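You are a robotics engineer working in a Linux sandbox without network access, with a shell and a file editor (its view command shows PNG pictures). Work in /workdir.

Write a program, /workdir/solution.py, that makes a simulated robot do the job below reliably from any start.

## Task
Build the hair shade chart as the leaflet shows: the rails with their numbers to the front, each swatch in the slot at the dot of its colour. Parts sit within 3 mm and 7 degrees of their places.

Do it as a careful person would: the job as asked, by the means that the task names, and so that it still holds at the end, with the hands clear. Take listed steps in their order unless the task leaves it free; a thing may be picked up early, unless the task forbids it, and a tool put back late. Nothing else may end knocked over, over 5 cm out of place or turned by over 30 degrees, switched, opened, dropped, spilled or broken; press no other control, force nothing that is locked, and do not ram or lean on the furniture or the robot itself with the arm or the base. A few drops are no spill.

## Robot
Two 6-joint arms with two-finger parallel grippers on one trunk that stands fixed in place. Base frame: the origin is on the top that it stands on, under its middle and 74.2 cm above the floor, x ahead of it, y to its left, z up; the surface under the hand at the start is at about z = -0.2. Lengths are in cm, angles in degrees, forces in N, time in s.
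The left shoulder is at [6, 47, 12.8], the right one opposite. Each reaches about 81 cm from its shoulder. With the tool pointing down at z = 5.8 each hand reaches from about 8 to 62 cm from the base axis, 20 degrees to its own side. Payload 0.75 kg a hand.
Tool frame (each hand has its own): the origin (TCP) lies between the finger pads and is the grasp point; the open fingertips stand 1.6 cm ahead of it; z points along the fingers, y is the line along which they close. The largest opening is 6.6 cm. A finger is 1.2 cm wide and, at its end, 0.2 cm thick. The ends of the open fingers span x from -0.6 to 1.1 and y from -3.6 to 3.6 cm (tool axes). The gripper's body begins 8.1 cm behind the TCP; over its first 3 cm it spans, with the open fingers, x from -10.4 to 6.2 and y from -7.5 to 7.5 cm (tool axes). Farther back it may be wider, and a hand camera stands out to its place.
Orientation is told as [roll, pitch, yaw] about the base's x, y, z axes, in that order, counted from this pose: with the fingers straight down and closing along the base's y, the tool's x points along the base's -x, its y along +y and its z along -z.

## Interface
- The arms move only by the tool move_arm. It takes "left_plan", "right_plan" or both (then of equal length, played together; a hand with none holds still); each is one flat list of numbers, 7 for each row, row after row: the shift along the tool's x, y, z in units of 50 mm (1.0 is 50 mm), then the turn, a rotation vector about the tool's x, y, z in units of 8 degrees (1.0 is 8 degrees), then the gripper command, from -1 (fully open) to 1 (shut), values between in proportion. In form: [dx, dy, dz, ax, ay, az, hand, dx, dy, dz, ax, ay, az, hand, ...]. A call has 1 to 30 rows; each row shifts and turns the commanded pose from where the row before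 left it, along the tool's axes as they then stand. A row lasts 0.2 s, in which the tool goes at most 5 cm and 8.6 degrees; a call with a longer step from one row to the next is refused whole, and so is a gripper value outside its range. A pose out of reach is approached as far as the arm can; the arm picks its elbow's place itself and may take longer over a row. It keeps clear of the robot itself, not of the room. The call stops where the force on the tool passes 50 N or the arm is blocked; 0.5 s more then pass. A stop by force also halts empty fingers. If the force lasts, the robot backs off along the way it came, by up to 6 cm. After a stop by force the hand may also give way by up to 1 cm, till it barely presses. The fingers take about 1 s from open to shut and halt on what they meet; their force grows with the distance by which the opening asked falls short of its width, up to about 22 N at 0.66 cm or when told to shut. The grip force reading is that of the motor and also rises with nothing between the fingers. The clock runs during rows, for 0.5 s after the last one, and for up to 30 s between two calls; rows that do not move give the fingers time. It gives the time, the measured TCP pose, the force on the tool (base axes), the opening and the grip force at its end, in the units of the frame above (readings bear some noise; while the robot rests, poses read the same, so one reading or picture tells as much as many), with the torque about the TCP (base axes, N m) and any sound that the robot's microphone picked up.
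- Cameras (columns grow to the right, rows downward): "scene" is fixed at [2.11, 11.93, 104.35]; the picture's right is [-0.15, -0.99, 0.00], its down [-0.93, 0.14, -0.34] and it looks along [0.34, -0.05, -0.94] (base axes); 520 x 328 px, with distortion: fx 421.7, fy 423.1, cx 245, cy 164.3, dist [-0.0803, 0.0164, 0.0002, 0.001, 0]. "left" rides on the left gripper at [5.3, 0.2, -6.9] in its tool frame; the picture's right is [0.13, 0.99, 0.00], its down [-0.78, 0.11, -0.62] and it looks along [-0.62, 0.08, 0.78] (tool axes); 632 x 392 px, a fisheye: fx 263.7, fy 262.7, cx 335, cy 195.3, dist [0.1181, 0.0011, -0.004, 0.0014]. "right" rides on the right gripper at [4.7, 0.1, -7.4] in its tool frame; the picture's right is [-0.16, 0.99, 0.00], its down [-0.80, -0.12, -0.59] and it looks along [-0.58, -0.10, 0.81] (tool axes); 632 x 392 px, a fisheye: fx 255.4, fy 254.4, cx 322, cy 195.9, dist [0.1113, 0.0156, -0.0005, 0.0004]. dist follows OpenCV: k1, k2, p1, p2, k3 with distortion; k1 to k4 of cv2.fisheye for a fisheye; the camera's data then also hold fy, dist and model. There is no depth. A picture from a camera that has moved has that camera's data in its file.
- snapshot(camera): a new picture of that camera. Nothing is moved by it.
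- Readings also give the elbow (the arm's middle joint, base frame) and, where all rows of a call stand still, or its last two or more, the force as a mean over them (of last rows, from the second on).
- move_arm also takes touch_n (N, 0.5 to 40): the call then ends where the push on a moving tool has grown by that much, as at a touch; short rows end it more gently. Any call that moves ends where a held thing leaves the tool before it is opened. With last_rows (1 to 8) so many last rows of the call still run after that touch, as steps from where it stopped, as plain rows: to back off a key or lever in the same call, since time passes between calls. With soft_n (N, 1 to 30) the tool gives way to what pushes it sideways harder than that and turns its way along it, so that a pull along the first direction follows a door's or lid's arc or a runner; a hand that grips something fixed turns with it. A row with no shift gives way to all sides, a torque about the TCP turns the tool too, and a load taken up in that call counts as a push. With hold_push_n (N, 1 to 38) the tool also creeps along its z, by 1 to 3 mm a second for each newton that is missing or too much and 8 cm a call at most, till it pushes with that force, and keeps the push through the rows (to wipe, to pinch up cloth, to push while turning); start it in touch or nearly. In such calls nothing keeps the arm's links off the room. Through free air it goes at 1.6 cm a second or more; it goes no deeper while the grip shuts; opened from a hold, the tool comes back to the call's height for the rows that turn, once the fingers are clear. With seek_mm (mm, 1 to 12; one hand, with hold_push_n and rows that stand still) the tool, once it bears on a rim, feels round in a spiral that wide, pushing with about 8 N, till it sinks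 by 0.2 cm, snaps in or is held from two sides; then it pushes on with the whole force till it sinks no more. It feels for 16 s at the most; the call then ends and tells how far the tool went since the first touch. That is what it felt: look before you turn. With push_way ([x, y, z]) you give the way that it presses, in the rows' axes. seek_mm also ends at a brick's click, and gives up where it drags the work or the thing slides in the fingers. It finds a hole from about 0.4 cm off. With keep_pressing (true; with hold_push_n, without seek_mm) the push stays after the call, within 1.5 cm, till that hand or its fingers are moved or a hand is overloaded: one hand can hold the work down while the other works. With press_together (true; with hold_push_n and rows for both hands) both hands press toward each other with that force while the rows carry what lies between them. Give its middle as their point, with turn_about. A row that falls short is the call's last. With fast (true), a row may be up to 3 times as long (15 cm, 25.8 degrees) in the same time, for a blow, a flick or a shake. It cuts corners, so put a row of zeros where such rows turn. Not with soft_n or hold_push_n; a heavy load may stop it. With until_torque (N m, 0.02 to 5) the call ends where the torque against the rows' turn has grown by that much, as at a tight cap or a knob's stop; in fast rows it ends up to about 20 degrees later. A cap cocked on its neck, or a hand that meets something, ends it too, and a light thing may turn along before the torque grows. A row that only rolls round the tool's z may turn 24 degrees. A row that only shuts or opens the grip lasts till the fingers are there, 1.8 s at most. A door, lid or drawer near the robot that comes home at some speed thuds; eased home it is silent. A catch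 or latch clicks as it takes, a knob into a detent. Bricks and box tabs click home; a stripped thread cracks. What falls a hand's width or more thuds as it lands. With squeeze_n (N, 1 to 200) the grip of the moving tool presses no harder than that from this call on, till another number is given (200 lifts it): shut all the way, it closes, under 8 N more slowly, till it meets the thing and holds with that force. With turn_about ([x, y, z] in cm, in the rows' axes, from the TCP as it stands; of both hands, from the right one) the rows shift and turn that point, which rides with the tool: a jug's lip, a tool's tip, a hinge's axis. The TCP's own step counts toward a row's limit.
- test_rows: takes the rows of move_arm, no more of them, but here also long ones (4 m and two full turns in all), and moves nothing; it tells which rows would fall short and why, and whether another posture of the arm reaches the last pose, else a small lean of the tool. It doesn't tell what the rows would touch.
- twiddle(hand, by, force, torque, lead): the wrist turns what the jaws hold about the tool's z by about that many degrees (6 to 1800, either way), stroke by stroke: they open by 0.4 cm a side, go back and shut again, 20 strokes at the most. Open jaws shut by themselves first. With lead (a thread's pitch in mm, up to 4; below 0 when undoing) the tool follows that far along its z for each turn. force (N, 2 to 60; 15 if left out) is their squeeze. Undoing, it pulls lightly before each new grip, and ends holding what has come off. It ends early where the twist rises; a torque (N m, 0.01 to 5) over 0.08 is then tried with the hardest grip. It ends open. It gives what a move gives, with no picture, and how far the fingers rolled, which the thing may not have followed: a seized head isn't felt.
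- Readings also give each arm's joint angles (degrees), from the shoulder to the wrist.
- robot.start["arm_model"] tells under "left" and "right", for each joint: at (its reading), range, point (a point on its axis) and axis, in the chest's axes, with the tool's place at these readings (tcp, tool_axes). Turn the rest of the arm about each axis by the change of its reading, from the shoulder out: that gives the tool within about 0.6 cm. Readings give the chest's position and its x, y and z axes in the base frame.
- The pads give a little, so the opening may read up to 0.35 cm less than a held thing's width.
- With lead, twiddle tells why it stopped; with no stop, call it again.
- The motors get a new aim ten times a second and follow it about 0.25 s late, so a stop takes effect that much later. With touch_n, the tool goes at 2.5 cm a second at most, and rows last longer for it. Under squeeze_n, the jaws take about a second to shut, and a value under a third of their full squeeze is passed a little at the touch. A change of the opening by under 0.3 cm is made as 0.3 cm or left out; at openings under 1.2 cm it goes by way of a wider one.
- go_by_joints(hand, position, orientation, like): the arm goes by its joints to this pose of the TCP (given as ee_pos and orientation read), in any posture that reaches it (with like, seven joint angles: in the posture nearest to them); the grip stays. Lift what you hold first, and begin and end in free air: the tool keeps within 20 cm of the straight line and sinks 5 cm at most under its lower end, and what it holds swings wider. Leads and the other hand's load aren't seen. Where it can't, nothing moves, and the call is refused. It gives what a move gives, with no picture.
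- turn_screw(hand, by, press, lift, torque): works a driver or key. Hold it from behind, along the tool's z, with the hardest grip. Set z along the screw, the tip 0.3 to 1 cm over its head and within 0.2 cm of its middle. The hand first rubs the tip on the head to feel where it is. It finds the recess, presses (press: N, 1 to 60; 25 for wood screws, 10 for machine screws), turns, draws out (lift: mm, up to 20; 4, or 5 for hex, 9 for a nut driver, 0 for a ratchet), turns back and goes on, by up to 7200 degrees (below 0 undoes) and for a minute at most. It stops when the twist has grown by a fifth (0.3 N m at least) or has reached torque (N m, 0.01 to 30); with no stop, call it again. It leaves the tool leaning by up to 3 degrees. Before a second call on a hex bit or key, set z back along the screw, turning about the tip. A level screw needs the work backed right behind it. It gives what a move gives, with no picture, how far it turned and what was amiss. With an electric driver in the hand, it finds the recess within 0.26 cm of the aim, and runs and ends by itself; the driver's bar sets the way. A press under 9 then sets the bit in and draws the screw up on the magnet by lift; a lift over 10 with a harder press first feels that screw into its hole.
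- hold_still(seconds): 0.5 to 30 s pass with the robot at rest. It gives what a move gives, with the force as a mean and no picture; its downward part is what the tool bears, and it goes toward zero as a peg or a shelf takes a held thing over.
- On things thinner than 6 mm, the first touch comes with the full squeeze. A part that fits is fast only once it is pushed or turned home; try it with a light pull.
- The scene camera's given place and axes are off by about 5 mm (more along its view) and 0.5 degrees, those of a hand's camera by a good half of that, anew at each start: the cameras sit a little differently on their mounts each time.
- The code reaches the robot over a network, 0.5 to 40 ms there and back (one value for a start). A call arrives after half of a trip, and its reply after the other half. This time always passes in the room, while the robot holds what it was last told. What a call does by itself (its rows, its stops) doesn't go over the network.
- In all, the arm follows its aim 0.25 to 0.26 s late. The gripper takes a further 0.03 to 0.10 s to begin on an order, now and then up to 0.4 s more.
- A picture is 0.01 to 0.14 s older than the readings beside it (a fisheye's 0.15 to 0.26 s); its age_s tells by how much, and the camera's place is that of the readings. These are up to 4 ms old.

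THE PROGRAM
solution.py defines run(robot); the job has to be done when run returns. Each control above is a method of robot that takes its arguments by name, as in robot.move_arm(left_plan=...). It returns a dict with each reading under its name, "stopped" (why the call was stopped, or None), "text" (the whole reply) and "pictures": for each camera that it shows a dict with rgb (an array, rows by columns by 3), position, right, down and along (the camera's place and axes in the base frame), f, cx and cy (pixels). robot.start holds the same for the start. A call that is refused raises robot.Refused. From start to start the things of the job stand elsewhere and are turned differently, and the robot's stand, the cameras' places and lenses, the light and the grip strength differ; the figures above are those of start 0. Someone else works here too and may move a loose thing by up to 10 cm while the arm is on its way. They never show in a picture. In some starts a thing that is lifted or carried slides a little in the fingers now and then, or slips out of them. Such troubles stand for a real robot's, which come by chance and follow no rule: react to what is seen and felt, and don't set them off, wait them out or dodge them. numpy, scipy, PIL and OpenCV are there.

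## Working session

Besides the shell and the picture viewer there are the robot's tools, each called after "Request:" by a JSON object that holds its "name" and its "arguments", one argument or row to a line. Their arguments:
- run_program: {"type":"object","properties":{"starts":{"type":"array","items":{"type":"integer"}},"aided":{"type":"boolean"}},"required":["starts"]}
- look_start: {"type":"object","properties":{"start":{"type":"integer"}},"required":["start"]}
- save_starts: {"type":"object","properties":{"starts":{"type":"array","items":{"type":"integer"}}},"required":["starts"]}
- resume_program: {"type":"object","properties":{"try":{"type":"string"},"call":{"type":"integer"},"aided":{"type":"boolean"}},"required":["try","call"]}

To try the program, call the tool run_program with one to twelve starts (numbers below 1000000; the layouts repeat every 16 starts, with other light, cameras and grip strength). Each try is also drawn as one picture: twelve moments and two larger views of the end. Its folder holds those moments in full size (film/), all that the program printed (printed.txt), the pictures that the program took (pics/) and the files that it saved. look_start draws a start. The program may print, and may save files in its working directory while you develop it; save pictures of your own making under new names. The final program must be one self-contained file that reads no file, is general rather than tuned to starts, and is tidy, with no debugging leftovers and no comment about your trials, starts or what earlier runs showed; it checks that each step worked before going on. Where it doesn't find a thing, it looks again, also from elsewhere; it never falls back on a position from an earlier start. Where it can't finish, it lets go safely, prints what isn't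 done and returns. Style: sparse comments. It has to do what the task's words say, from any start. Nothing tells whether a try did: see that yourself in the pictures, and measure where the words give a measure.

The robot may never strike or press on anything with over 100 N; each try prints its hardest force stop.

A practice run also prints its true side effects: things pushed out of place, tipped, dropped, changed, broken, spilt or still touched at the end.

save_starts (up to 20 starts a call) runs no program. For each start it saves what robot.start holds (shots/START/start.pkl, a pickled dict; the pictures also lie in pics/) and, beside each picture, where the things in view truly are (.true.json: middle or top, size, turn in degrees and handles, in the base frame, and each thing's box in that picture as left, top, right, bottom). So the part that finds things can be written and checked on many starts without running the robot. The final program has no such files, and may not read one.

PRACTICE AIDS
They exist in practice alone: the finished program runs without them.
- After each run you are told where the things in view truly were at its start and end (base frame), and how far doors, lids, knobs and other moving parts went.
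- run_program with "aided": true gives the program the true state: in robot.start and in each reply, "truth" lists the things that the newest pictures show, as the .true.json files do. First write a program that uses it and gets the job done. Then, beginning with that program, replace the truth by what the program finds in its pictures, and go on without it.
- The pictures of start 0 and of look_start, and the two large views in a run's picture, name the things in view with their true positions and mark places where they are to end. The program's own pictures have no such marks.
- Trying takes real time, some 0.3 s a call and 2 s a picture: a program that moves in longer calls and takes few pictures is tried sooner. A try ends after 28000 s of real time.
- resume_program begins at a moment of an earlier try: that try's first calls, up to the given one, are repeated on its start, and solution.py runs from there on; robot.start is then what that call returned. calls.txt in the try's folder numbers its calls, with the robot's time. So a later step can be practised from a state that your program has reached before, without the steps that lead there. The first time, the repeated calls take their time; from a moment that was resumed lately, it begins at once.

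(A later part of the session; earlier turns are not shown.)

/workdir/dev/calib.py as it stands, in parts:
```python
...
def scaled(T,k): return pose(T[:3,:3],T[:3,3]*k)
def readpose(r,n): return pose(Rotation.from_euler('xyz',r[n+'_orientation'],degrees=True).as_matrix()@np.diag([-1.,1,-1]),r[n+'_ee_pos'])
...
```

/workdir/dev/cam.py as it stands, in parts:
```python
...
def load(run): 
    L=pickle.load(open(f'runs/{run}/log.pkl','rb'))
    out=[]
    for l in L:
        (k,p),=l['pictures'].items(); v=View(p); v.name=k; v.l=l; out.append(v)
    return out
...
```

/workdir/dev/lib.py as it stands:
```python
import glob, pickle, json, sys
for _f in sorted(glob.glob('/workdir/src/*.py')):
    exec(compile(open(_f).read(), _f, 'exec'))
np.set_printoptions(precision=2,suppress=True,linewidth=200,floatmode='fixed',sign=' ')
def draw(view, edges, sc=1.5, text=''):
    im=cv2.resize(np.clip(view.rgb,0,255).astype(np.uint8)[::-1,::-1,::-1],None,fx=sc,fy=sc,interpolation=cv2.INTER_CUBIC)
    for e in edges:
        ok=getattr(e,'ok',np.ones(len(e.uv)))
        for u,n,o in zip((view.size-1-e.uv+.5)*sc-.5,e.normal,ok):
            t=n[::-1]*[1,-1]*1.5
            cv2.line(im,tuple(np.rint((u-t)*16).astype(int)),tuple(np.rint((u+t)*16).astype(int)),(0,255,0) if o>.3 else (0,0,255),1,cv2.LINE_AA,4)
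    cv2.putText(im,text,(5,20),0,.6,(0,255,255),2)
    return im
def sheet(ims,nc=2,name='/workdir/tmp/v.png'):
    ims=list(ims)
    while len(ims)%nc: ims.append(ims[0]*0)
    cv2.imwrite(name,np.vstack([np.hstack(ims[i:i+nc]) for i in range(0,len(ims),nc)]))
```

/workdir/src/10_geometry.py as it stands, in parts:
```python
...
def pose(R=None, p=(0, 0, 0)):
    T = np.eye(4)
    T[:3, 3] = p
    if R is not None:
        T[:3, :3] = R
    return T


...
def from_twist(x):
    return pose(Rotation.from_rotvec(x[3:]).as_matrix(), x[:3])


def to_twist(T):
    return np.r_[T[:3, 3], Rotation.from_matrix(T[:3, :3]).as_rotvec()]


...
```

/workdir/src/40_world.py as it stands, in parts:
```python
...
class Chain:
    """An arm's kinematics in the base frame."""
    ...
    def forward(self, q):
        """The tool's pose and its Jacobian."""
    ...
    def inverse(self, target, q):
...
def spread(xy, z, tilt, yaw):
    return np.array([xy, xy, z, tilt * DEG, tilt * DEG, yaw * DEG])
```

View /workdir/tmp/v.png

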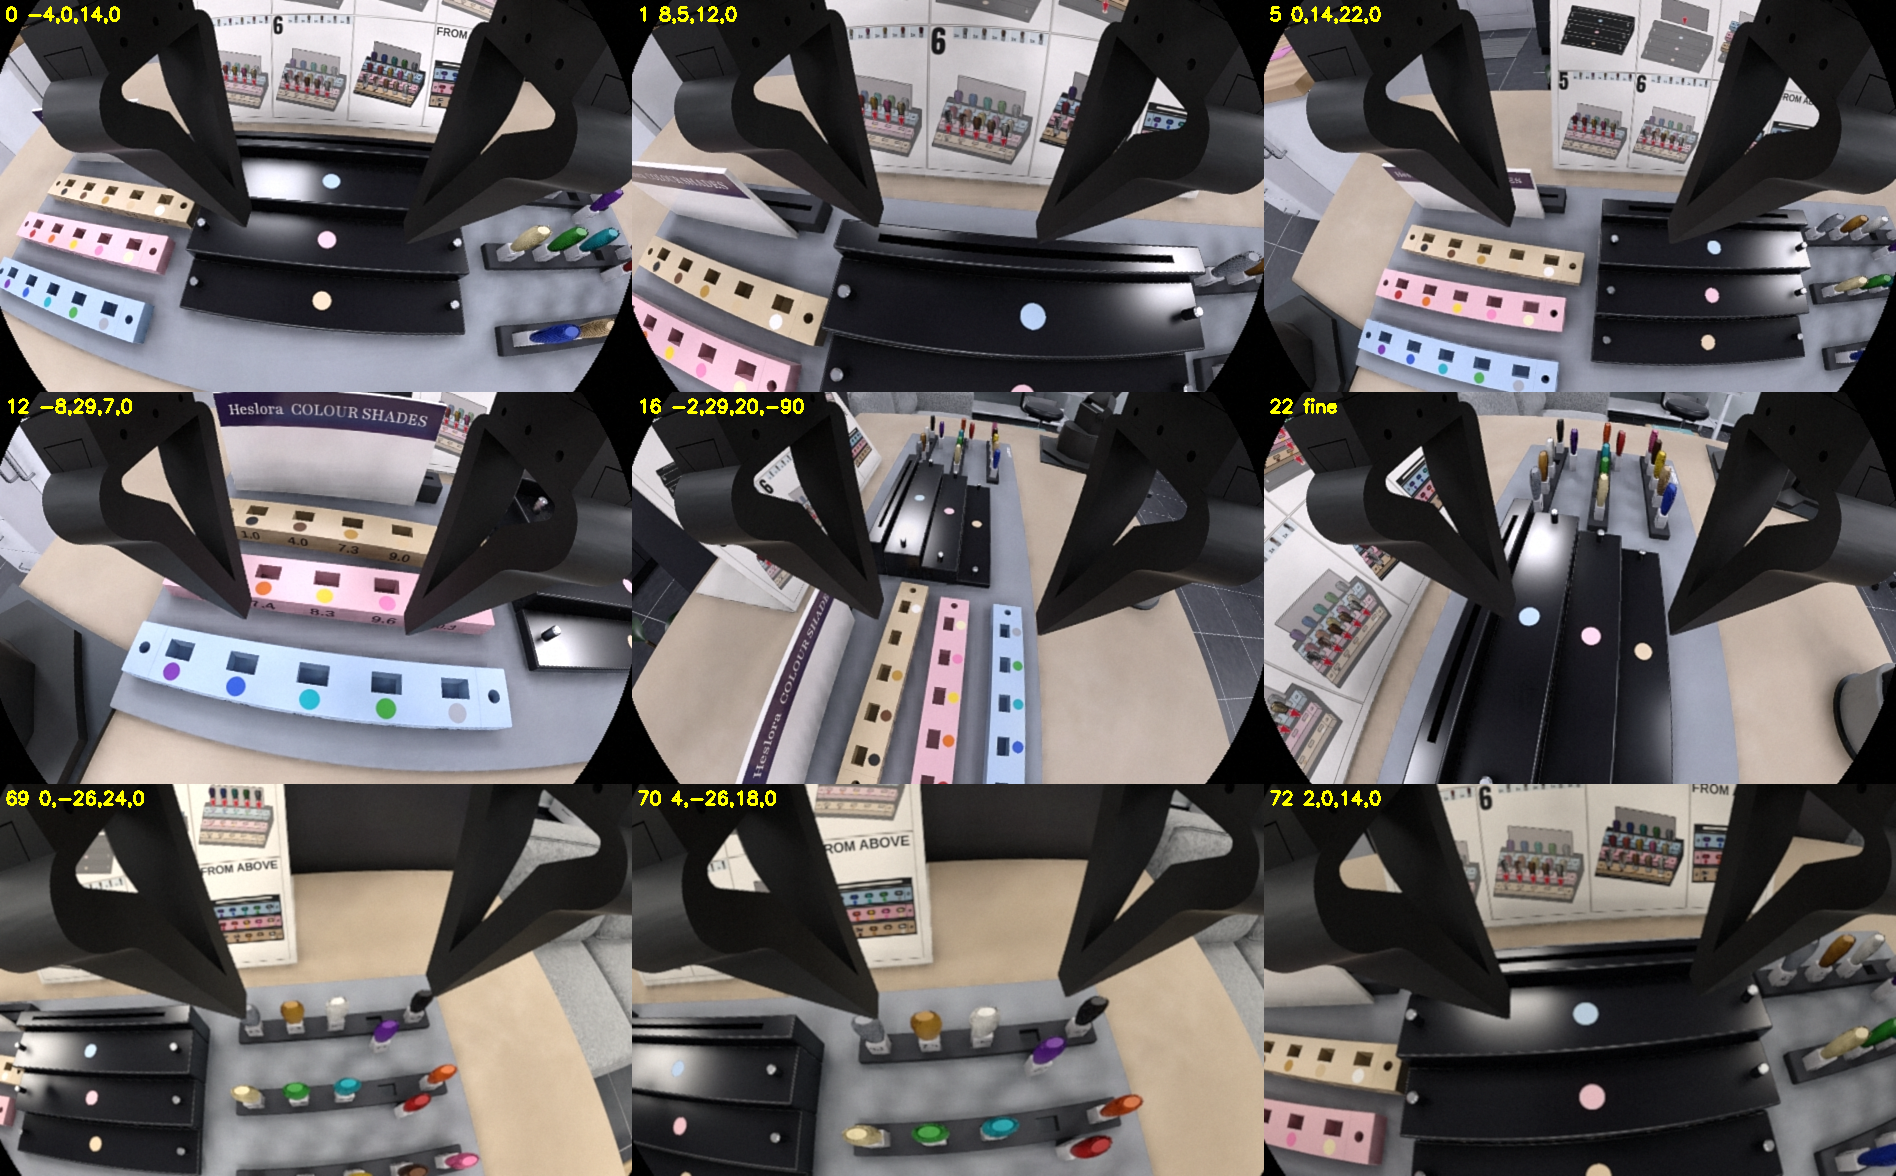

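```bash
cd /workdir && export OMP_NUM_THREADS=1 && cat > tmp/b1.py <<'E'
__name__='x'; exec(open('/workdir/dev/calib.py').read())
from scipy.optimize import least_squares
for run,st in (('004_start4',4),('004_start14',14)):
    S=pickle.load(open(f'shots/{st}/start.pkl','rb'))
    L=pickle.load(open(f'runs/{run}/log.pkl','rb')); res,k,B,ob=pickle.load(open(f'tmp/loc_{run}.pkl','rb')); M=pickle.load(open(f'runs/{run}/moves.pkl','rb'))
    ch={n:Chain(S,n) for n in('left','right')}
    D=[]
    for l,r in zip(L,res):
        n=r['n']; H=readpose(l['read'],n); q=ch[n].inverse(H,np.array(l['read'][n+'_joint angles'])[[0,1,3,4,5,6]]*DEG)
        m=M[l['move']]; qc=ch[n].inverse(pose(m['cR'],m['cp']),q)
        T,J=ch[n].forward(q)
        if r['q']>.4: D.append(dict(n=n,q=q,qc=qc,C=r['C'],cov=r['cov'],Xc=scaled(r['Xc'],1/k),tag=l['tag'],H=H,J=J))
    pickle.dump((D,ch['left'].__dict__,ch['right'].__dict__,k,B),open(f'tmp/err_{st}.pkl','wb'))
    print(len(D)); print(ch['left'].points,ch['left'].axes,ch['left'].range/DEG)
    for d in D:
        if d['tag']!='fine':
            Ht=scaled(inv(B)@d['C'],1/k)@inv(d['Xc']); qt=ch[d['n']].inverse(Ht,d['q'])
            print(d['n'][0],'q',np.round(d['q']/DEG).astype(int),'c-q',(d['qc']-d['q'])/DEG,'true-q',(qt-d['q'])/DEG,'sd',np.sqrt(np.diag(d['cov']))[[0,1,2]])
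E
python3 tmp/b1.py
```

```text
97
[[  6.01  46.99   7.99]
 [  6.01  46.99  12.79]
 [ 19.74  26.82  31.23]
 [ 30.13  11.58  38.97]
 [ 35.32   3.96  42.84]
 [ 35.16   4.17  32.37]] [[ 0.00  0.00 -1.00]
 [ 0.83  0.56  0.00]
 [ 0.83  0.56  0.00]
 [-0.52  0.76 -0.39]
 [ 0.83  0.56 -0.00]
 [ 0.02 -0.02  1.00]] [[-175.00  175.00]
 [-104.00   70.00]
 [   2.00  178.00]
 [-175.00  175.00]
 [-105.00  126.00]
 [-175.00  175.00]]
l q [ 65  41  43   0  96  73] c-q [ 0.13  0.45  0.46  0.02 -0.28  0.64] true-q [-1.30 -0.48  0.57  3.47  1.55 -1.54] sd [ 0.02  0.03  0.01]
l q [ 52  40  48   0  91  61] c-q [-0.04  0.25 -0.32  0.14  0.03 -0.24] true-q [-1.39 -0.09 -0.14  3.60  1.90 -1.68] sd [ 0.01  0.02  0.02]
l q [ 55  24  73   0  83  20] c-q [ 0.30 -0.62  0.04 -0.01  0.26 -0.60] true-q [-1.73 -0.61  0.67  3.56  1.62 -1.99] sd [ 0.04  0.03  0.02]
l q [ 54  35  56   0  89 -27] c-q [-0.35  0.96 -1.23 -0.00  0.50 -0.25] true-q [-2.02 -0.51  0.77  3.58  1.36 -2.22] sd [ 0.03  0.03  0.02]
l q [ 64  28  74   0  78 -17] c-q [ 0.13 -0.79  0.13  0.02  0.24  0.23] true-q [-1.97 -0.67  0.94  3.45  1.33 -2.24] sd [ 0.03  0.02  0.01]
l q [ 56  15  72   0  93  64] c-q [-0.34 -0.69 -0.47 -0.10  0.21  0.56] true-q [-1.40 -0.28  0.05  3.52  1.90 -1.66] sd [ 0.02  0.04  0.02]
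l q [ 52  -3  98   0  85 150] c-q [-0.37 -0.34  0.39 -0.17 -0.15  0.54] true-q [-1.75  0.97 -1.45  3.62  2.19 -1.95] sd [ 0.05  0.04  0.01]
l q [ 54  -9 121   0  68 152] c-q [ 0.79 -0.05  0.09 -0.15 -0.00  0.95] true-q [-1.77  0.98 -1.23  3.49  2.01 -1.98] sd [ 0.03  0.03  0.01]
l q [ 53  -7 128   0  58 152] c-q [ 0.09  0.99  0.00 -0.13  0.08  0.35] true-q [-1.88  0.97 -1.28  3.56  2.08 -2.11] sd [ 0.02  0.02  0.01]
l q [ 53 -14 111   0  84 108] c-q [ 0.04  0.04 -1.06 -0.03  0.61 -0.36] true-q [-1.57  0.37 -0.68  3.65  1.98 -1.75] sd [ 0.04  0.04  0.02]
l q [ 47 -12 104   0  88  56] c-q [-0.07  1.00 -0.98 -0.30  0.25 -0.26] true-q [-1.67 -0.13 -0.22  3.56  2.10 -1.88] sd [ 0.02  0.06  0.03]
l q [ 53 -12 119   0  73  62] c-q [ 0.47  0.25  0.61 -0.35 -0.24  0.77] true-q [-1.65 -0.25 -0.03  3.54  1.99 -1.90] sd [ 0.02  0.03  0.01]
l q [ 56  -9 129   0  58  65] c-q [ 0.80  1.19  0.59 -0.22 -0.44  1.02] true-q [-1.54 -0.18 -0.02  3.59  1.91 -1.82] sd [ 0.02  0.01  0.01]
l q [ 95  -9 135 -28  63 119] c-q [ 0.42  1.03 -0.11  0.40  0.16  0.03] true-q [-1.16 -0.17  0.43  3.40  1.35 -1.02] sd [ 0.03  0.02  0.04]
l q [ 53 -13 121   0  72  17] c-q [ 0.07  1.10 -1.20 -0.08  0.85  0.09] true-q [-2.16 -0.66  0.46  3.53  1.83 -2.41] sd [ 0.03  0.03  0.01]
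l q [ 53  -7 128   0  58 -27] c-q [ 0.08  0.97  0.06 -0.12  0.26 -0.36] true-q [-2.81 -0.45  0.35  3.55  1.76 -3.07] sd [ 0.02  0.01  0.01]
l q [ 47 -11 108   0  83 -34] c-q [-0.12  0.38 -1.41 -0.14  0.69 -0.11] true-q [-2.93 -0.31  0.21  3.57  1.84 -3.15] sd [ 0.04  0.02  0.01]
l q [ 32   3  91   0  86 -49] c-q [ 0.19  1.01 -1.16 -0.44  0.41  0.12] true-q [-2.55  0.18 -0.42  3.52  2.00 -2.73] sd [ 0.03  0.03  0.02]
l q [ 32   5  97   0  77 -49] c-q [ 0.25  0.76  0.55 -0.51 -0.35  0.25] true-q [-2.56  0.17 -0.37  3.55  1.97 -2.76] sd [ 0.02  0.02  0.02]
l q [ 55  13  74   0  93 -26] c-q [ 0.25  1.50 -1.74 -0.04  0.56  0.25] true-q [-2.21 -0.65  0.62  3.46  1.66 -2.40] sd [ 0.06  0.02  0.01]
r q [ 35   2  85   0  93  26] c-q [ 0.35  0.36 -0.52 -0.22 -0.06  0.03] true-q [ 1.16 -0.58  0.99 -1.42 -1.26 -0.35] sd [ 0.04  0.06  0.03]
r q [ 33   9  86   0  84  24] c-q [ 0.02  0.23  0.24 -0.39  0.14  0.06] true-q [ 0.90 -0.51  1.04 -1.19 -1.34 -0.77] sd [ 0.04  0.05  0.03]
r q [ 49  15  68   0  98  39] c-q [ 0.23  0.49 -0.77 -0.21  0.19  0.40] true-q [ 1.21 -0.37  0.79 -1.39 -1.33 -0.26] sd [ 0.03  0.05  0.02]
r q [ 58  40  46   0  94  49] c-q [ 0.11  0.26 -0.88  0.05  0.27  0.31] true-q [ 1.08 -0.33  0.95 -1.40 -1.58 -0.44] sd [ 0.02  0.04  0.02]
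r q [ 59  39  46   0  97   6] c-q [ 0.28 -2.00  1.16  0.25 -0.59 -0.49] true-q [ 1.06 -1.01  2.11 -1.30 -1.89 -0.45] sd [ 0.03  0.03  0.01]
r q [ 60  39  46   0  97 -39] c-q [ 0.09 -1.60  0.67  0.33 -0.60 -0.58] true-q [ 0.86 -1.12  2.28 -1.45 -1.62 -0.66] sd [ 0.02  0.02  0.02]
r q [ 54  25  75   0  82 -45] c-q [-0.26 -1.19  0.55  0.20 -0.42 -0.50] true-q [ 0.83 -0.63  1.32 -1.52 -1.08 -0.80] sd [ 0.03  0.02  0.02]
r q [ 54  24  64   0  94 -45] c-q [-0.29 -0.81 -0.88  0.20  0.06 -0.39] true-q [ 0.88 -0.85  1.56 -1.51 -1.13 -0.70] sd [ 0.03  0.02  0.02]
r q [ 33   2  94   0  85 -66] c-q [-0.02 -0.65 -0.15 -0.11  0.30 -0.21] true-q [ 0.59 -0.76  1.13 -1.69 -0.72 -1.04] sd [ 0.04  0.02  0.02]
r q [ 36  -4 111   0  73 -63] c-q [ 0.34 -0.79  0.77 -0.10 -0.38  0.37] true-q [ 0.59 -0.73  1.07 -1.65 -0.72 -1.08] sd [ 0.03  0.03  0.02]
r q [ 20  -8 122   0  66 -79] c-q [-0.30 -0.40  0.16 -0.40 -0.09 -0.24] true-q [ 0.55 -0.54  0.79 -2.01 -0.44 -0.91] sd [ 0.03  0.03  0.02]
r q [ 31   8 100   0  72 -68] c-q [ 0.28  0.31 -0.44 -0.41 -0.03  0.41] true-q [ 0.52 -0.62  1.21 -1.67 -0.92 -1.15] sd [ 0.03  0.02  0.01]
r q [ 33   2  94   0  86  23] c-q [ 0.24 -0.91 -0.39 -0.37 -0.06  0.68] true-q [ 1.11 -0.58  1.04 -1.40 -1.29 -0.48] sd [ 0.03  0.06  0.03]
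r q [  33    3  102    0   75  113] c-q [ 0.18  0.10  0.81 -0.35 -0.43  0.67] true-q [ 1.08  0.00  0.21 -2.07 -1.44 -0.44] sd [ 0.05  0.05  0.02]
r q [  54   22   71    0   86  134] c-q [ 0.18  0.40 -0.71 -0.14  0.02  0.59] true-q [ 0.94  0.33 -0.26 -2.03 -1.18 -0.63] sd [ 0.04  0.03  0.02]
r q [  60   37   47    0   96  140] c-q [ 0.05 -0.02  0.03 -0.04 -0.44  0.44] true-q [ 0.89  0.25 -0.19 -2.01 -1.28 -0.75] sd [ 0.04  0.03  0.02]
r q [ 43   9  84   0  88  34] c-q [-0.16 -1.17  0.98 -0.12 -0.33 -0.56] true-q [ 1.26 -0.35  0.75 -1.44 -1.23 -0.29] sd [ 0.03  0.05  0.02]
r q [ 62 -25 136 -29  54  68] c-q [ 0.72 -0.09  0.40 -0.53  0.03  0.80] true-q [ 1.81 -0.14  0.56 -1.81 -0.97  0.24] sd [ 0.02  0.03  0.01]
r q [ 70 -10 153 -76  40 124] c-q [ 0.70  0.28  0.26  0.45  0.00 -0.01] true-q [ 1.82  0.30  0.45 -2.40 -0.81  0.77] sd [ 0.02  0.03  0.01]
r q [ 70 -26 144 -53  51  93] c-q [ 0.48  0.03 -0.59  0.49  0.20 -0.39] true-q [ 1.56  0.06  0.58 -1.99 -1.02  0.23] sd [ 0.02  0.02  0.02]
r q [ 64   0  95   0  85  63] c-q [-0.49  0.26  0.01  0.22 -0.27 -0.11] true-q [ 1.52  0.02  0.22 -1.55 -1.29 -0.03] sd [ 0.03  0.06  0.02]
r q [ 64   0  95   0  85  63] c-q [-0.46  0.24  0.08  0.18 -0.45 -0.08] true-q [ 1.42  0.09  0.12 -1.50 -1.23 -0.14] sd [ 0.03  0.05  0.02]
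r q [ 64   0  95   0  85  63] c-q [-0.46  0.26  0.06  0.18 -0.22 -0.08] true-q [ 1.52  0.01  0.26 -1.61 -1.35  0.00] sd [ 0.03  0.06  0.02]
r q [ 64   0  95   0  85  63] c-q [-0.46  0.20  0.15  0.18 -0.48 -0.08] true-q [ 1.51  0.06  0.18 -1.59 -1.26 -0.02] sd [ 0.03  0.06  0.02]
r q [ 64   0  95   0  85  63] c-q [-0.47  0.18  0.12  0.18 -0.43  0.02] true-q [ 1.45 -0.02  0.29 -1.53 -1.34 -0.09] sd [ 0.03  0.06  0.02]
r q [ 64   0  95   0  85  63] c-q [-0.49  0.18  0.11  0.22 -0.29 -0.01] true-q [ 1.49  0.07  0.15 -1.55 -1.25 -0.07] sd [ 0.03  0.05  0.02]
r q [ 64   0  95   0  85  63] c-q [-0.46  0.19  0.10  0.18 -0.42  0.02] true-q [ 1.49  0.07  0.13 -1.53 -1.23 -0.06] sd [ 0.03  0.05  0.02]
r q [ 64   0  95   0  85  63] c-q [-0.49  0.13  0.21  0.27 -0.65 -0.01] true-q [ 1.42  0.04  0.15 -1.50 -1.22 -0.12] sd [ 0.03  0.05  0.02]
92
[[  6.00  46.99   8.00]
 [  6.00  46.99  12.80]
 [ 16.65  32.94  37.80]
 [ 28.27  17.62  43.28]
 [ 34.08   9.95  46.02]
 [ 33.92  10.16  35.55]] [[ 0.00  0.00 -1.00]
 [ 0.80  0.60  0.00]
 [ 0.80  0.60  0.00]
 [-0.58  0.77 -0.27]
 [ 0.80  0.60 -0.00]
 [ 0.02 -0.02  1.00]] [[-175.00  175.00]
 [-104.00   70.00]
 [   2.00  178.00]
 [-175.00  175.00]
 [-105.00  126.00]
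 [-175.00  175.00]]
l q [ 58  33  57   0  89  51] c-q [ 0.30  0.32  0.50  0.08 -0.12 -0.20] true-q [-0.49  0.30 -0.98  2.37 -0.13 -1.94] sd [ 0.02  0.03  0.01]
l q [45 28 68  0 85 -6] c-q [-0.06 -1.01  0.58 -0.13 -0.19 -0.34] true-q [-0.15 -0.32  0.02  2.33 -0.35 -1.50] sd [ 0.04  0.03  0.01]
l q [ 55  40  48   0  93 -42] c-q [ 0.18  0.28 -0.44  0.27  0.01 -0.41] true-q [-0.26 -1.44  2.12  2.29 -1.35 -1.61] sd [ 0.03  0.02  0.02]
l q [ 46  41  45   0  94 -51] c-q [ 0.11 -0.22  0.67 -0.05 -0.66 -0.29] true-q [-0.39 -1.60  2.49  2.54 -1.54 -1.80] sd [ 0.03  0.02  0.02]
l q [ 54  24  81   0  75 -43] c-q [ 0.39 -0.97  0.61 -0.09 -0.13  0.52] true-q [-0.25 -0.88  0.99  2.45 -0.71 -1.73] sd [ 0.03  0.02  0.02]
l q [ 43  19  68   0  95  36] c-q [-0.25 -0.79 -1.03 -0.15  0.57  0.54] true-q [-0.46  0.19 -0.85  2.46 -0.11 -1.88] sd [ 0.02  0.03  0.02]
l q [  33    5   89    1   86  115] c-q [-0.00 -0.65  0.49 -0.49 -0.16  0.93] true-q [-1.31  0.10 -0.63  2.36 -0.23 -2.75] sd [ 0.05  0.03  0.01]
l q [ 30  -1 112   1  69 112] c-q [ 0.04 -0.80  0.94 -0.56 -0.36  0.54] true-q [-1.37  0.06 -0.50  2.32 -0.33 -2.74] sd [ 0.02  0.02  0.01]
l q [  29    1  118    1   60  111] c-q [-0.03  0.51  0.66 -0.65 -0.41  0.59] true-q [-1.47  0.05 -0.48  2.38 -0.32 -2.86] sd [ 0.02  0.01  0.01]
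l q [ 28  -5 103   1  84  66] c-q [ 0.16 -0.37 -1.07 -0.49  0.80  0.02] true-q [-0.97  0.30 -0.84  2.48 -0.21 -2.36] sd [ 0.04  0.04  0.01]
l q [ 26   0  91   1  89  19] c-q [ 0.22  0.49 -0.65 -0.67  0.08  0.03] true-q [-0.47  0.03 -0.60  2.53 -0.14 -1.91] sd [ 0.02  0.05  0.02]
l q [ 28  -3 110   1  73  21] c-q [ 0.81 -0.66  0.82 -0.73 -0.32  0.92] true-q [-0.40 -0.05 -0.41  2.51 -0.26 -1.83] sd [ 0.02  0.02  0.01]
l q [ 29  -2 122   1  59  22] c-q [ 0.39  0.64  0.58 -0.71 -0.33  1.06] true-q [-0.39 -0.09 -0.35  2.51 -0.27 -1.84] sd [ 0.01  0.01  0.01]
l q [ 55 -28 152 -27  43  67] c-q [ 0.43  0.00  0.46 -0.51  0.28  0.55] true-q [ 0.28 -0.13 -0.44  2.24  0.29 -1.16] sd [ 0.02  0.02  0.03]
l q [ 28  -4 112   1  72 -24] c-q [ 0.09  0.59 -0.99 -0.70  0.44  0.31] true-q [-0.33 -0.73  0.36  2.55 -0.37 -1.77] sd [ 0.02  0.02  0.01]
l q [ 28   1 119   0  59 -68] c-q [ 0.08  0.89  0.30 -0.51 -0.15 -0.47] true-q [-0.56 -1.11  1.03  2.47 -0.55 -1.97] sd [ 0.02  0.01  0.01]
l q [ 26   1  94   0  85 -71] c-q [ 0.14  0.29 -0.60 -0.44  0.25  0.28] true-q [-0.67 -1.02  0.74  2.50 -0.25 -2.07] sd [ 0.04  0.02  0.01]
l q [ 21  25  59   0  96 -76] c-q [ 0.00  0.45 -0.76 -0.49  0.03  0.05] true-q [-0.76 -1.32  1.54  2.48 -0.86 -2.17] sd [ 0.03  0.02  0.02]
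l q [ 21  26  67   0  87 -76] c-q [-0.00 -0.11  1.11 -0.48 -0.46  0.02] true-q [-0.77 -1.31  1.60  2.49 -0.95 -2.19] sd [ 0.02  0.02  0.02]
l q [ 43  19  67   0  96 -54] c-q [ 0.13 -0.86 -0.25 -0.27 -0.30  0.50] true-q [-0.37 -1.14  1.15  2.41 -0.67 -1.77] sd [ 0.05  0.02  0.01]
r q [ 41   3  84   0  93  48] c-q [ 0.57  0.53 -1.01 -0.08  0.27  0.57] true-q [-0.19  1.90 -1.91 -2.39  2.25  2.14] sd [ 0.03  0.05  0.03]
r q [ 38   9  87   0  84  45] c-q [ 0.15  0.22  0.77 -0.14 -0.29  0.07] true-q [-0.03  1.97 -2.13 -2.43  2.24  2.32] sd [ 0.04  0.05  0.03]
r q [  51   24   53    0  103   58] c-q [ 0.25  0.19 -0.25 -0.12 -0.13  0.43] true-q [-0.22  2.58 -3.73 -2.34  3.41  2.09] sd [ 0.02  0.04  0.02]
r q [ 54  35  56   0  89 -28] c-q [ 0.23  0.16  0.43  0.30 -0.09 -0.57] true-q [ 0.62  2.14 -3.44 -2.63  3.02  3.00] sd [ 0.02  0.02  0.02]
r q [ 40   1  93   0  85 -43] c-q [-0.20 -0.61  0.49  0.14  0.11 -0.21] true-q [ 0.84  1.38 -1.15 -2.65  1.46  3.16] sd [ 0.03  0.02  0.02]
r q [ 46  -2 109   0  74 -37] c-q [ 0.24 -0.64  0.97  0.13 -0.48  0.31] true-q [ 0.69  1.51 -1.23 -2.58  1.53  3.06] sd [ 0.03  0.02  0.01]
r q [ 34 -13 127   0  66 -49] c-q [-0.17 -0.36  0.66  0.06 -0.08 -0.20] true-q [ 1.15  1.65 -0.93 -2.73  1.04  3.65] sd [ 0.03  0.02  0.02]
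r q [ 37   7 102   0  71 -46] c-q [ 0.32  0.67 -1.08  0.00  0.41  0.31] true-q [ 0.91  1.44 -1.25 -2.70  1.45  3.37] sd [ 0.03  0.02  0.01]
r q [ 40   1  95   0  85  47] c-q [ 0.29 -0.44 -0.79 -0.03  0.24  0.39] true-q [-0.21  1.93 -1.82 -2.42  2.05  2.17] sd [ 0.04  0.05  0.03]
r q [  40    2  103    0   74  137] c-q [ 0.10  0.44  0.53  0.10 -0.20 -0.03] true-q [-0.65  0.53 -0.17 -1.91  1.41  1.61] sd [ 0.04  0.05  0.02]
r q [  55   35   51    0   94  152] c-q [ 0.00  0.46 -0.86  0.33  0.00  0.03] true-q [-0.37  0.51 -0.39 -1.75  1.78  2.05] sd [ 0.04  0.03  0.02]
r q [ 48  14  78   0  89  55] c-q [-0.43 -1.13  1.08  0.21 -0.42 -0.73] true-q [-0.29  1.94 -2.25 -2.30  2.47  2.05] sd [ 0.03  0.04  0.02]
r q [ 77  -9 122 -33  67  97] c-q [-0.18 -0.53  0.32  0.35 -0.05 -0.74] true-q [-1.52  0.72 -0.81 -2.02  0.92  0.98] sd [ 0.02  0.03  0.01]
r q [ 83   4 132 -57  59 129] c-q [ 0.06  1.32  1.17  0.53 -0.91  0.16] true-q [-1.49 -0.14 -0.56 -2.41  0.69  1.04] sd [ 0.02  0.02  0.01]
r q [ 83  -6 127 -50  70 113] c-q [-0.21 -0.40 -0.80  0.59 -0.22 -1.01] true-q [-1.58  0.30 -0.76 -2.36  0.62  1.15] sd [ 0.02  0.02  0.01]
r q [ 64   0  96   0  85  64] c-q [-0.60  0.39 -0.37  0.40 -0.16 -0.44] true-q [-0.62  1.48 -1.28 -2.30  2.00  1.73] sd [ 0.05  0.05  0.02]
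r q [ 64   0  96   0  85  64] c-q [-0.57  0.25 -0.27  0.36 -0.26 -0.41] true-q [-0.68  1.38 -1.17 -2.25  1.92  1.64] sd [ 0.05  0.05  0.02]
r q [64  0 96 -1 85 64] c-q [-0.61  0.22 -0.23  0.58 -0.26 -0.36] true-q [-0.61  1.56 -1.37 -2.31  2.05  1.73] sd [ 0.04  0.05  0.02]
r q [ 64   0  96   0  85  64] c-q [-0.63  0.20 -0.19  0.36 -0.29 -0.37] true-q [-0.62  1.54 -1.38 -2.29  2.07  1.75] sd [ 0.04  0.05  0.02]
r q [64  0 96 -1 85 64] c-q [-0.63  0.21 -0.23  0.58 -0.25 -0.38] true-q [-0.65  1.61 -1.46 -2.30  2.12  1.71] sd [ 0.04  0.06  0.02]
r q [ 64   0  96   0  85  64] c-q [-0.53  0.21 -0.24  0.22 -0.20 -0.15] true-q [-0.55  1.62 -1.42 -2.39  2.08  1.80] sd [ 0.04  0.06  0.02]
r q [ 64   0  96   0  85  64] c-q [-0.55  0.21 -0.24  0.45 -0.20 -0.39] true-q [-0.68  1.55 -1.42 -2.25  2.11  1.67] sd [ 0.03  0.06  0.02]
r q [ 64   0  96   0  85  64] c-q [-0.54  0.13 -0.07  0.45 -0.52 -0.38] true-q [-0.75  1.46 -1.28 -2.20  1.98  1.59] sd [ 0.03  0.07  0.02]
```

```bash
cd /workdir && export OMP_NUM_THREADS=1 && cat > tmp/b2.py <<'E'
__name__='x'; exec(open('/workdir/dev/calib.py').read())
from scipy.optimize import least_squares
for st in (4,14):
    D,cl,cr,k,B=pickle.load(open(f'tmp/err_{st}.pkl','rb'))
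    ch={}
    for n,c in(('left',cl),('right',cr)): ch[n]=Chain.__new__(Chain); ch[n].__dict__=c
    # backlash state
    for W in (0.3,):
      prev={}
      for d in D:
        n=d['n']
        if n in prev: d['b']=np.clip(prev[n]['b']+(d['q']-prev[n]['q'])/(W*DEG),-1,1)
        else: d['b']=np.zeros(6)
        prev[n]=d
        T,J=ch[n].forward(d['q']); com=-12*T[:3,2]
        d['grav']=-(J[2]+np.cross(J[3:].T,com)[:,2])/40
    def model(x,d,use):
        o=7+(0 if d['n']=='left' else 30); a=x[o:o+30]
        q=d['q']+a[:6]+use[0]*a[12:18]*d['grav']+use[1]*a[18:24]*d['b']+use[2]*a[24:30]*(d['q']-np.array([50,15,85,0,85,30])*DEG)
        H=ch[d['n']].forward(q)[0]@d['Xc']@from_twist(a[6:12])
        return from_twist(x[:6])@B@scaled(H,k*(1+x[6]))
    arm=np.r_[np.full(6,2.5*DEG),spread(.3,.3,.4,.4),np.full(6,1*DEG),np.full(6,.3*DEG),np.full(6,.01)]
    sig=np.r_[spread(1,.5,.3,1),.01,arm,arm]
    U=[d for i,d in enumerate(D) if d['tag']!='fine' or i%6==0]
    for use in((0,0,0),(1,0,0),(1,1,0),(1,1,1)):
        f=lambda x:np.r_[np.concatenate([to_twist(inv(model(x,d,use))@d['C'])/spread(.05,.05,.1,.1) for d in U]),x/sig]
        x=np.zeros(67)
        for it in range(3):
            r=f(x); J=np.array([(f(x+1e-6*e)-r)*1e6 for e in np.eye(67)]).T; x=x-np.linalg.lstsq(J,r,rcond=None)[0]
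        print(st,use,'chi',(f(x)**2).sum(),len(U)*6,'base',x[:3],x[3:6]/DEG,'%.4f'%x[6])
        for n,o in(('left',7),('right',37)):
            E=np.array([np.r_[((d['C']@inv(scaled(d['Xc'],k)))-(model(x,d,use)@inv(scaled(d['Xc'],k))))[:3,3],to_twist(inv(model(x,d,use))@d['C'])[3:]/DEG] for d in D if d['n']==n])
            a=x[o:o+30]; print('  ',n,'rms',E.std(0),'off',a[:6]/DEG,'cam',a[6:9],a[9:12]/DEG)
            if use[0]: print('        sag',a[12:18]/DEG,'lash',a[18:24]/DEG,'gain%',a[24:]*100)
E
python3 tmp/b2.py
```

```text
4 (0, 0, 0) chi 133.83395951761125 336 base [-0.08 -0.10 -0.20] [-0.06  0.12 -0.51] 0.0045
   left rms [ 0.02  0.02  0.03  0.03  0.04  0.03] off [-1.64 -0.07 -0.33  3.44  2.04 -1.30] cam [ 0.08 -0.34 -0.25] [-0.03  0.02  0.04]
   right rms [ 0.03  0.04  0.03  0.07  0.07  0.05] off [ 1.08 -0.09  0.07 -1.83 -0.85 -0.93] cam [ 0.20 -0.24 -0.03] [ 0.12  0.40  0.19]
4 (1, 0, 0) chi 132.08766092229257 336 base [-0.08 -0.12 -0.20] [-0.08  0.13 -0.51] 0.0045
   left rms [ 0.02  0.02  0.03  0.03  0.04  0.03] off [-1.64 -0.12 -0.28  3.43  2.06 -1.30] cam [ 0.08 -0.34 -0.25] [-0.03  0.02  0.04]
        sag [-0.00  0.04 -0.07  0.24 -0.17  0.00] lash [ 0.00 -0.00 -0.00  0.00 -0.00  0.00] gain% [-0.00  0.00  0.00 -0.00 -0.00 -0.00]
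   right rms [ 0.03  0.05  0.02  0.06  0.06  0.05] off [ 1.08 -0.05 -0.14 -1.82 -0.87 -0.93] cam [ 0.20 -0.24 -0.04] [ 0.12  0.40  0.20]
        sag [ 0.00 -0.04  0.30 -0.13 -0.07 -0.00] lash [ 0.00  0.00  0.00 -0.00  0.00 -0.00] gain% [-0.00  0.00  0.00  0.00  0.00  0.00]
4 (1, 1, 0) chi 127.71324378740832 336 base [-0.08 -0.11 -0.21] [-0.06  0.13 -0.51] 0.0045
   left rms [ 0.02  0.02  0.03  0.04  0.04  0.03] off [-1.64 -0.13 -0.21  3.43  2.07 -1.29] cam [ 0.08 -0.35 -0.25] [-0.03  0.02  0.04]
        sag [-0.00  0.04 -0.19  0.22 -0.25  0.00] lash [-0.00 -0.00 -0.01  0.00 -0.01 -0.00] gain% [ 0.00  0.00 -0.00 -0.00  0.00 -0.00]
   right rms [ 0.03  0.04  0.02  0.06  0.06  0.05] off [ 1.08 -0.06 -0.11 -1.83 -0.87 -0.94] cam [ 0.20 -0.23 -0.04] [ 0.12  0.39  0.20]
        sag [-0.00 -0.04  0.27 -0.18 -0.05 -0.00] lash [-0.01  0.01 -0.01 -0.02 -0.01 -0.03] gain% [ 0.00  0.00  0.00  0.00  0.00  0.00]
4 (1, 1, 1) chi 114.14629032181129 336 base [-0.09 -0.13 -0.21] [-0.08  0.10 -0.52] 0.0055
   left rms [ 0.02  0.02  0.03  0.04  0.04  0.03] off [-1.64 -0.18  0.12  3.46  2.00 -1.30] cam [ 0.08 -0.33 -0.25] [-0.03  0.02  0.03]
        sag [ 0.00  0.05 -0.48  0.04 -0.09 -0.00] lash [-0.01 -0.00 -0.01  0.01 -0.00  0.00] gain% [ 0.06 -0.28 -0.35 -0.20 -0.38 -0.02]
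   right rms [ 0.03  0.04  0.03  0.06  0.05  0.05] off [ 1.11 -0.67  0.25 -1.79 -0.91 -0.92] cam [ 0.20 -0.22 -0.05] [ 0.12  0.39  0.20]
        sag [-0.00  0.58 -0.21  0.44  0.03 -0.00] lash [-0.01  0.00 -0.01 -0.02 -0.01 -0.03] gain% [-0.10 -0.92 -0.14  0.21 -0.00  0.03]
14 (0, 0, 0) chi 114.6273489892886 306 base [ 0.05  0.47 -0.03] [-0.04  0.02  0.51] 0.0033
   left rms [ 0.02  0.02  0.02  0.04  0.05  0.03] off [-0.18  0.02 -0.27  2.36 -0.45 -1.96] cam [-0.42  0.17  0.00] [-0.00 -0.12  0.08]
   right rms [ 0.02  0.03  0.04  0.06  0.07  0.06] off [ 0.19 -0.09  0.31 -2.24  1.54  2.98] cam [ 0.21  0.26  0.40] [ 0.16 -0.38 -0.16]
14 (1, 0, 0) chi 109.11834455708397 306 base [ 0.04  0.49  0.03] [-0.03 -0.02  0.52] 0.0034
   left rms [ 0.02  0.02  0.02  0.04  0.05  0.03] off [-0.19  0.17 -0.21  2.38 -0.46 -1.98] cam [-0.42  0.15  0.02] [-0.00 -0.13  0.07]
        sag [-0.00 -0.07 -0.13  0.03  0.36  0.00] lash [-0.00  0.00 -0.00 -0.00  0.00  0.00] gain% [-0.00 -0.00  0.00 -0.00  0.00 -0.00]
   right rms [ 0.02  0.04  0.04  0.05  0.07  0.06] off [ 0.15 -0.02  0.06 -2.22  1.51  2.97] cam [ 0.21  0.26  0.41] [ 0.15 -0.37 -0.15]
        sag [ 0.00 -0.05  0.40  0.60  0.67 -0.00] lash [-0.00  0.00  0.00  0.00  0.00 -0.00] gain% [-0.00  0.00  0.00  0.00  0.00  0.00]
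14 (1, 1, 0) chi 100.54140135625431 306 base [ 0.02  0.50 -0.01] [-0.02  0.02  0.53] 0.0035
   left rms [ 0.02  0.02  0.02  0.03  0.04  0.03] off [-0.17  0.18 -0.23  2.36 -0.45 -1.97] cam [-0.41  0.16  0.02] [-0.03 -0.14  0.06]
        sag [ 0.00 -0.08 -0.15  0.40  0.35  0.00] lash [-0.01 -0.00 -0.00  0.05 -0.00 -0.01] gain% [ 0.00 -0.00 -0.00  0.00  0.00 -0.00]
   right rms [ 0.02  0.04  0.03  0.05  0.06  0.05] off [ 0.16 -0.04  0.13 -2.26  1.51  2.98] cam [ 0.20  0.27  0.40] [ 0.15 -0.37 -0.15]
        sag [-0.00 -0.05  0.32  0.53  0.51 -0.00] lash [-0.03  0.00 -0.01 -0.02  0.01 -0.03] gain% [ 0.00  0.00 -0.00  0.00  0.00  0.00]
14 (1, 1, 1) chi 89.81318272599987 306 base [ 0.00  0.51  0.02] [-0.02 -0.00  0.52] 0.0041
   left rms [ 0.02  0.02  0.02  0.03  0.04  0.03] off [-0.17  0.40 -0.39  2.36 -0.44 -1.97] cam [-0.42  0.16  0.04] [-0.04 -0.14  0.06]
        sag [ 0.00 -0.25  0.04  0.06  0.29  0.00] lash [-0.01 -0.00 -0.00  0.06 -0.00 -0.02] gain% [-0.08  0.20  0.02 -0.42  0.02 -0.02]
   right rms [ 0.02  0.03  0.03  0.05  0.06  0.04] off [ 0.15 -0.59  0.68 -2.24  1.47  2.96] cam [ 0.20  0.27  0.40] [ 0.15 -0.35 -0.14]
        sag [-0.00  0.47 -0.36  0.19  0.35 -0.00] lash [-0.03 -0.00 -0.01 -0.02  0.01 -0.03] gain% [-0.06 -0.91 -0.24 -0.08  0.19  0.03]
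```

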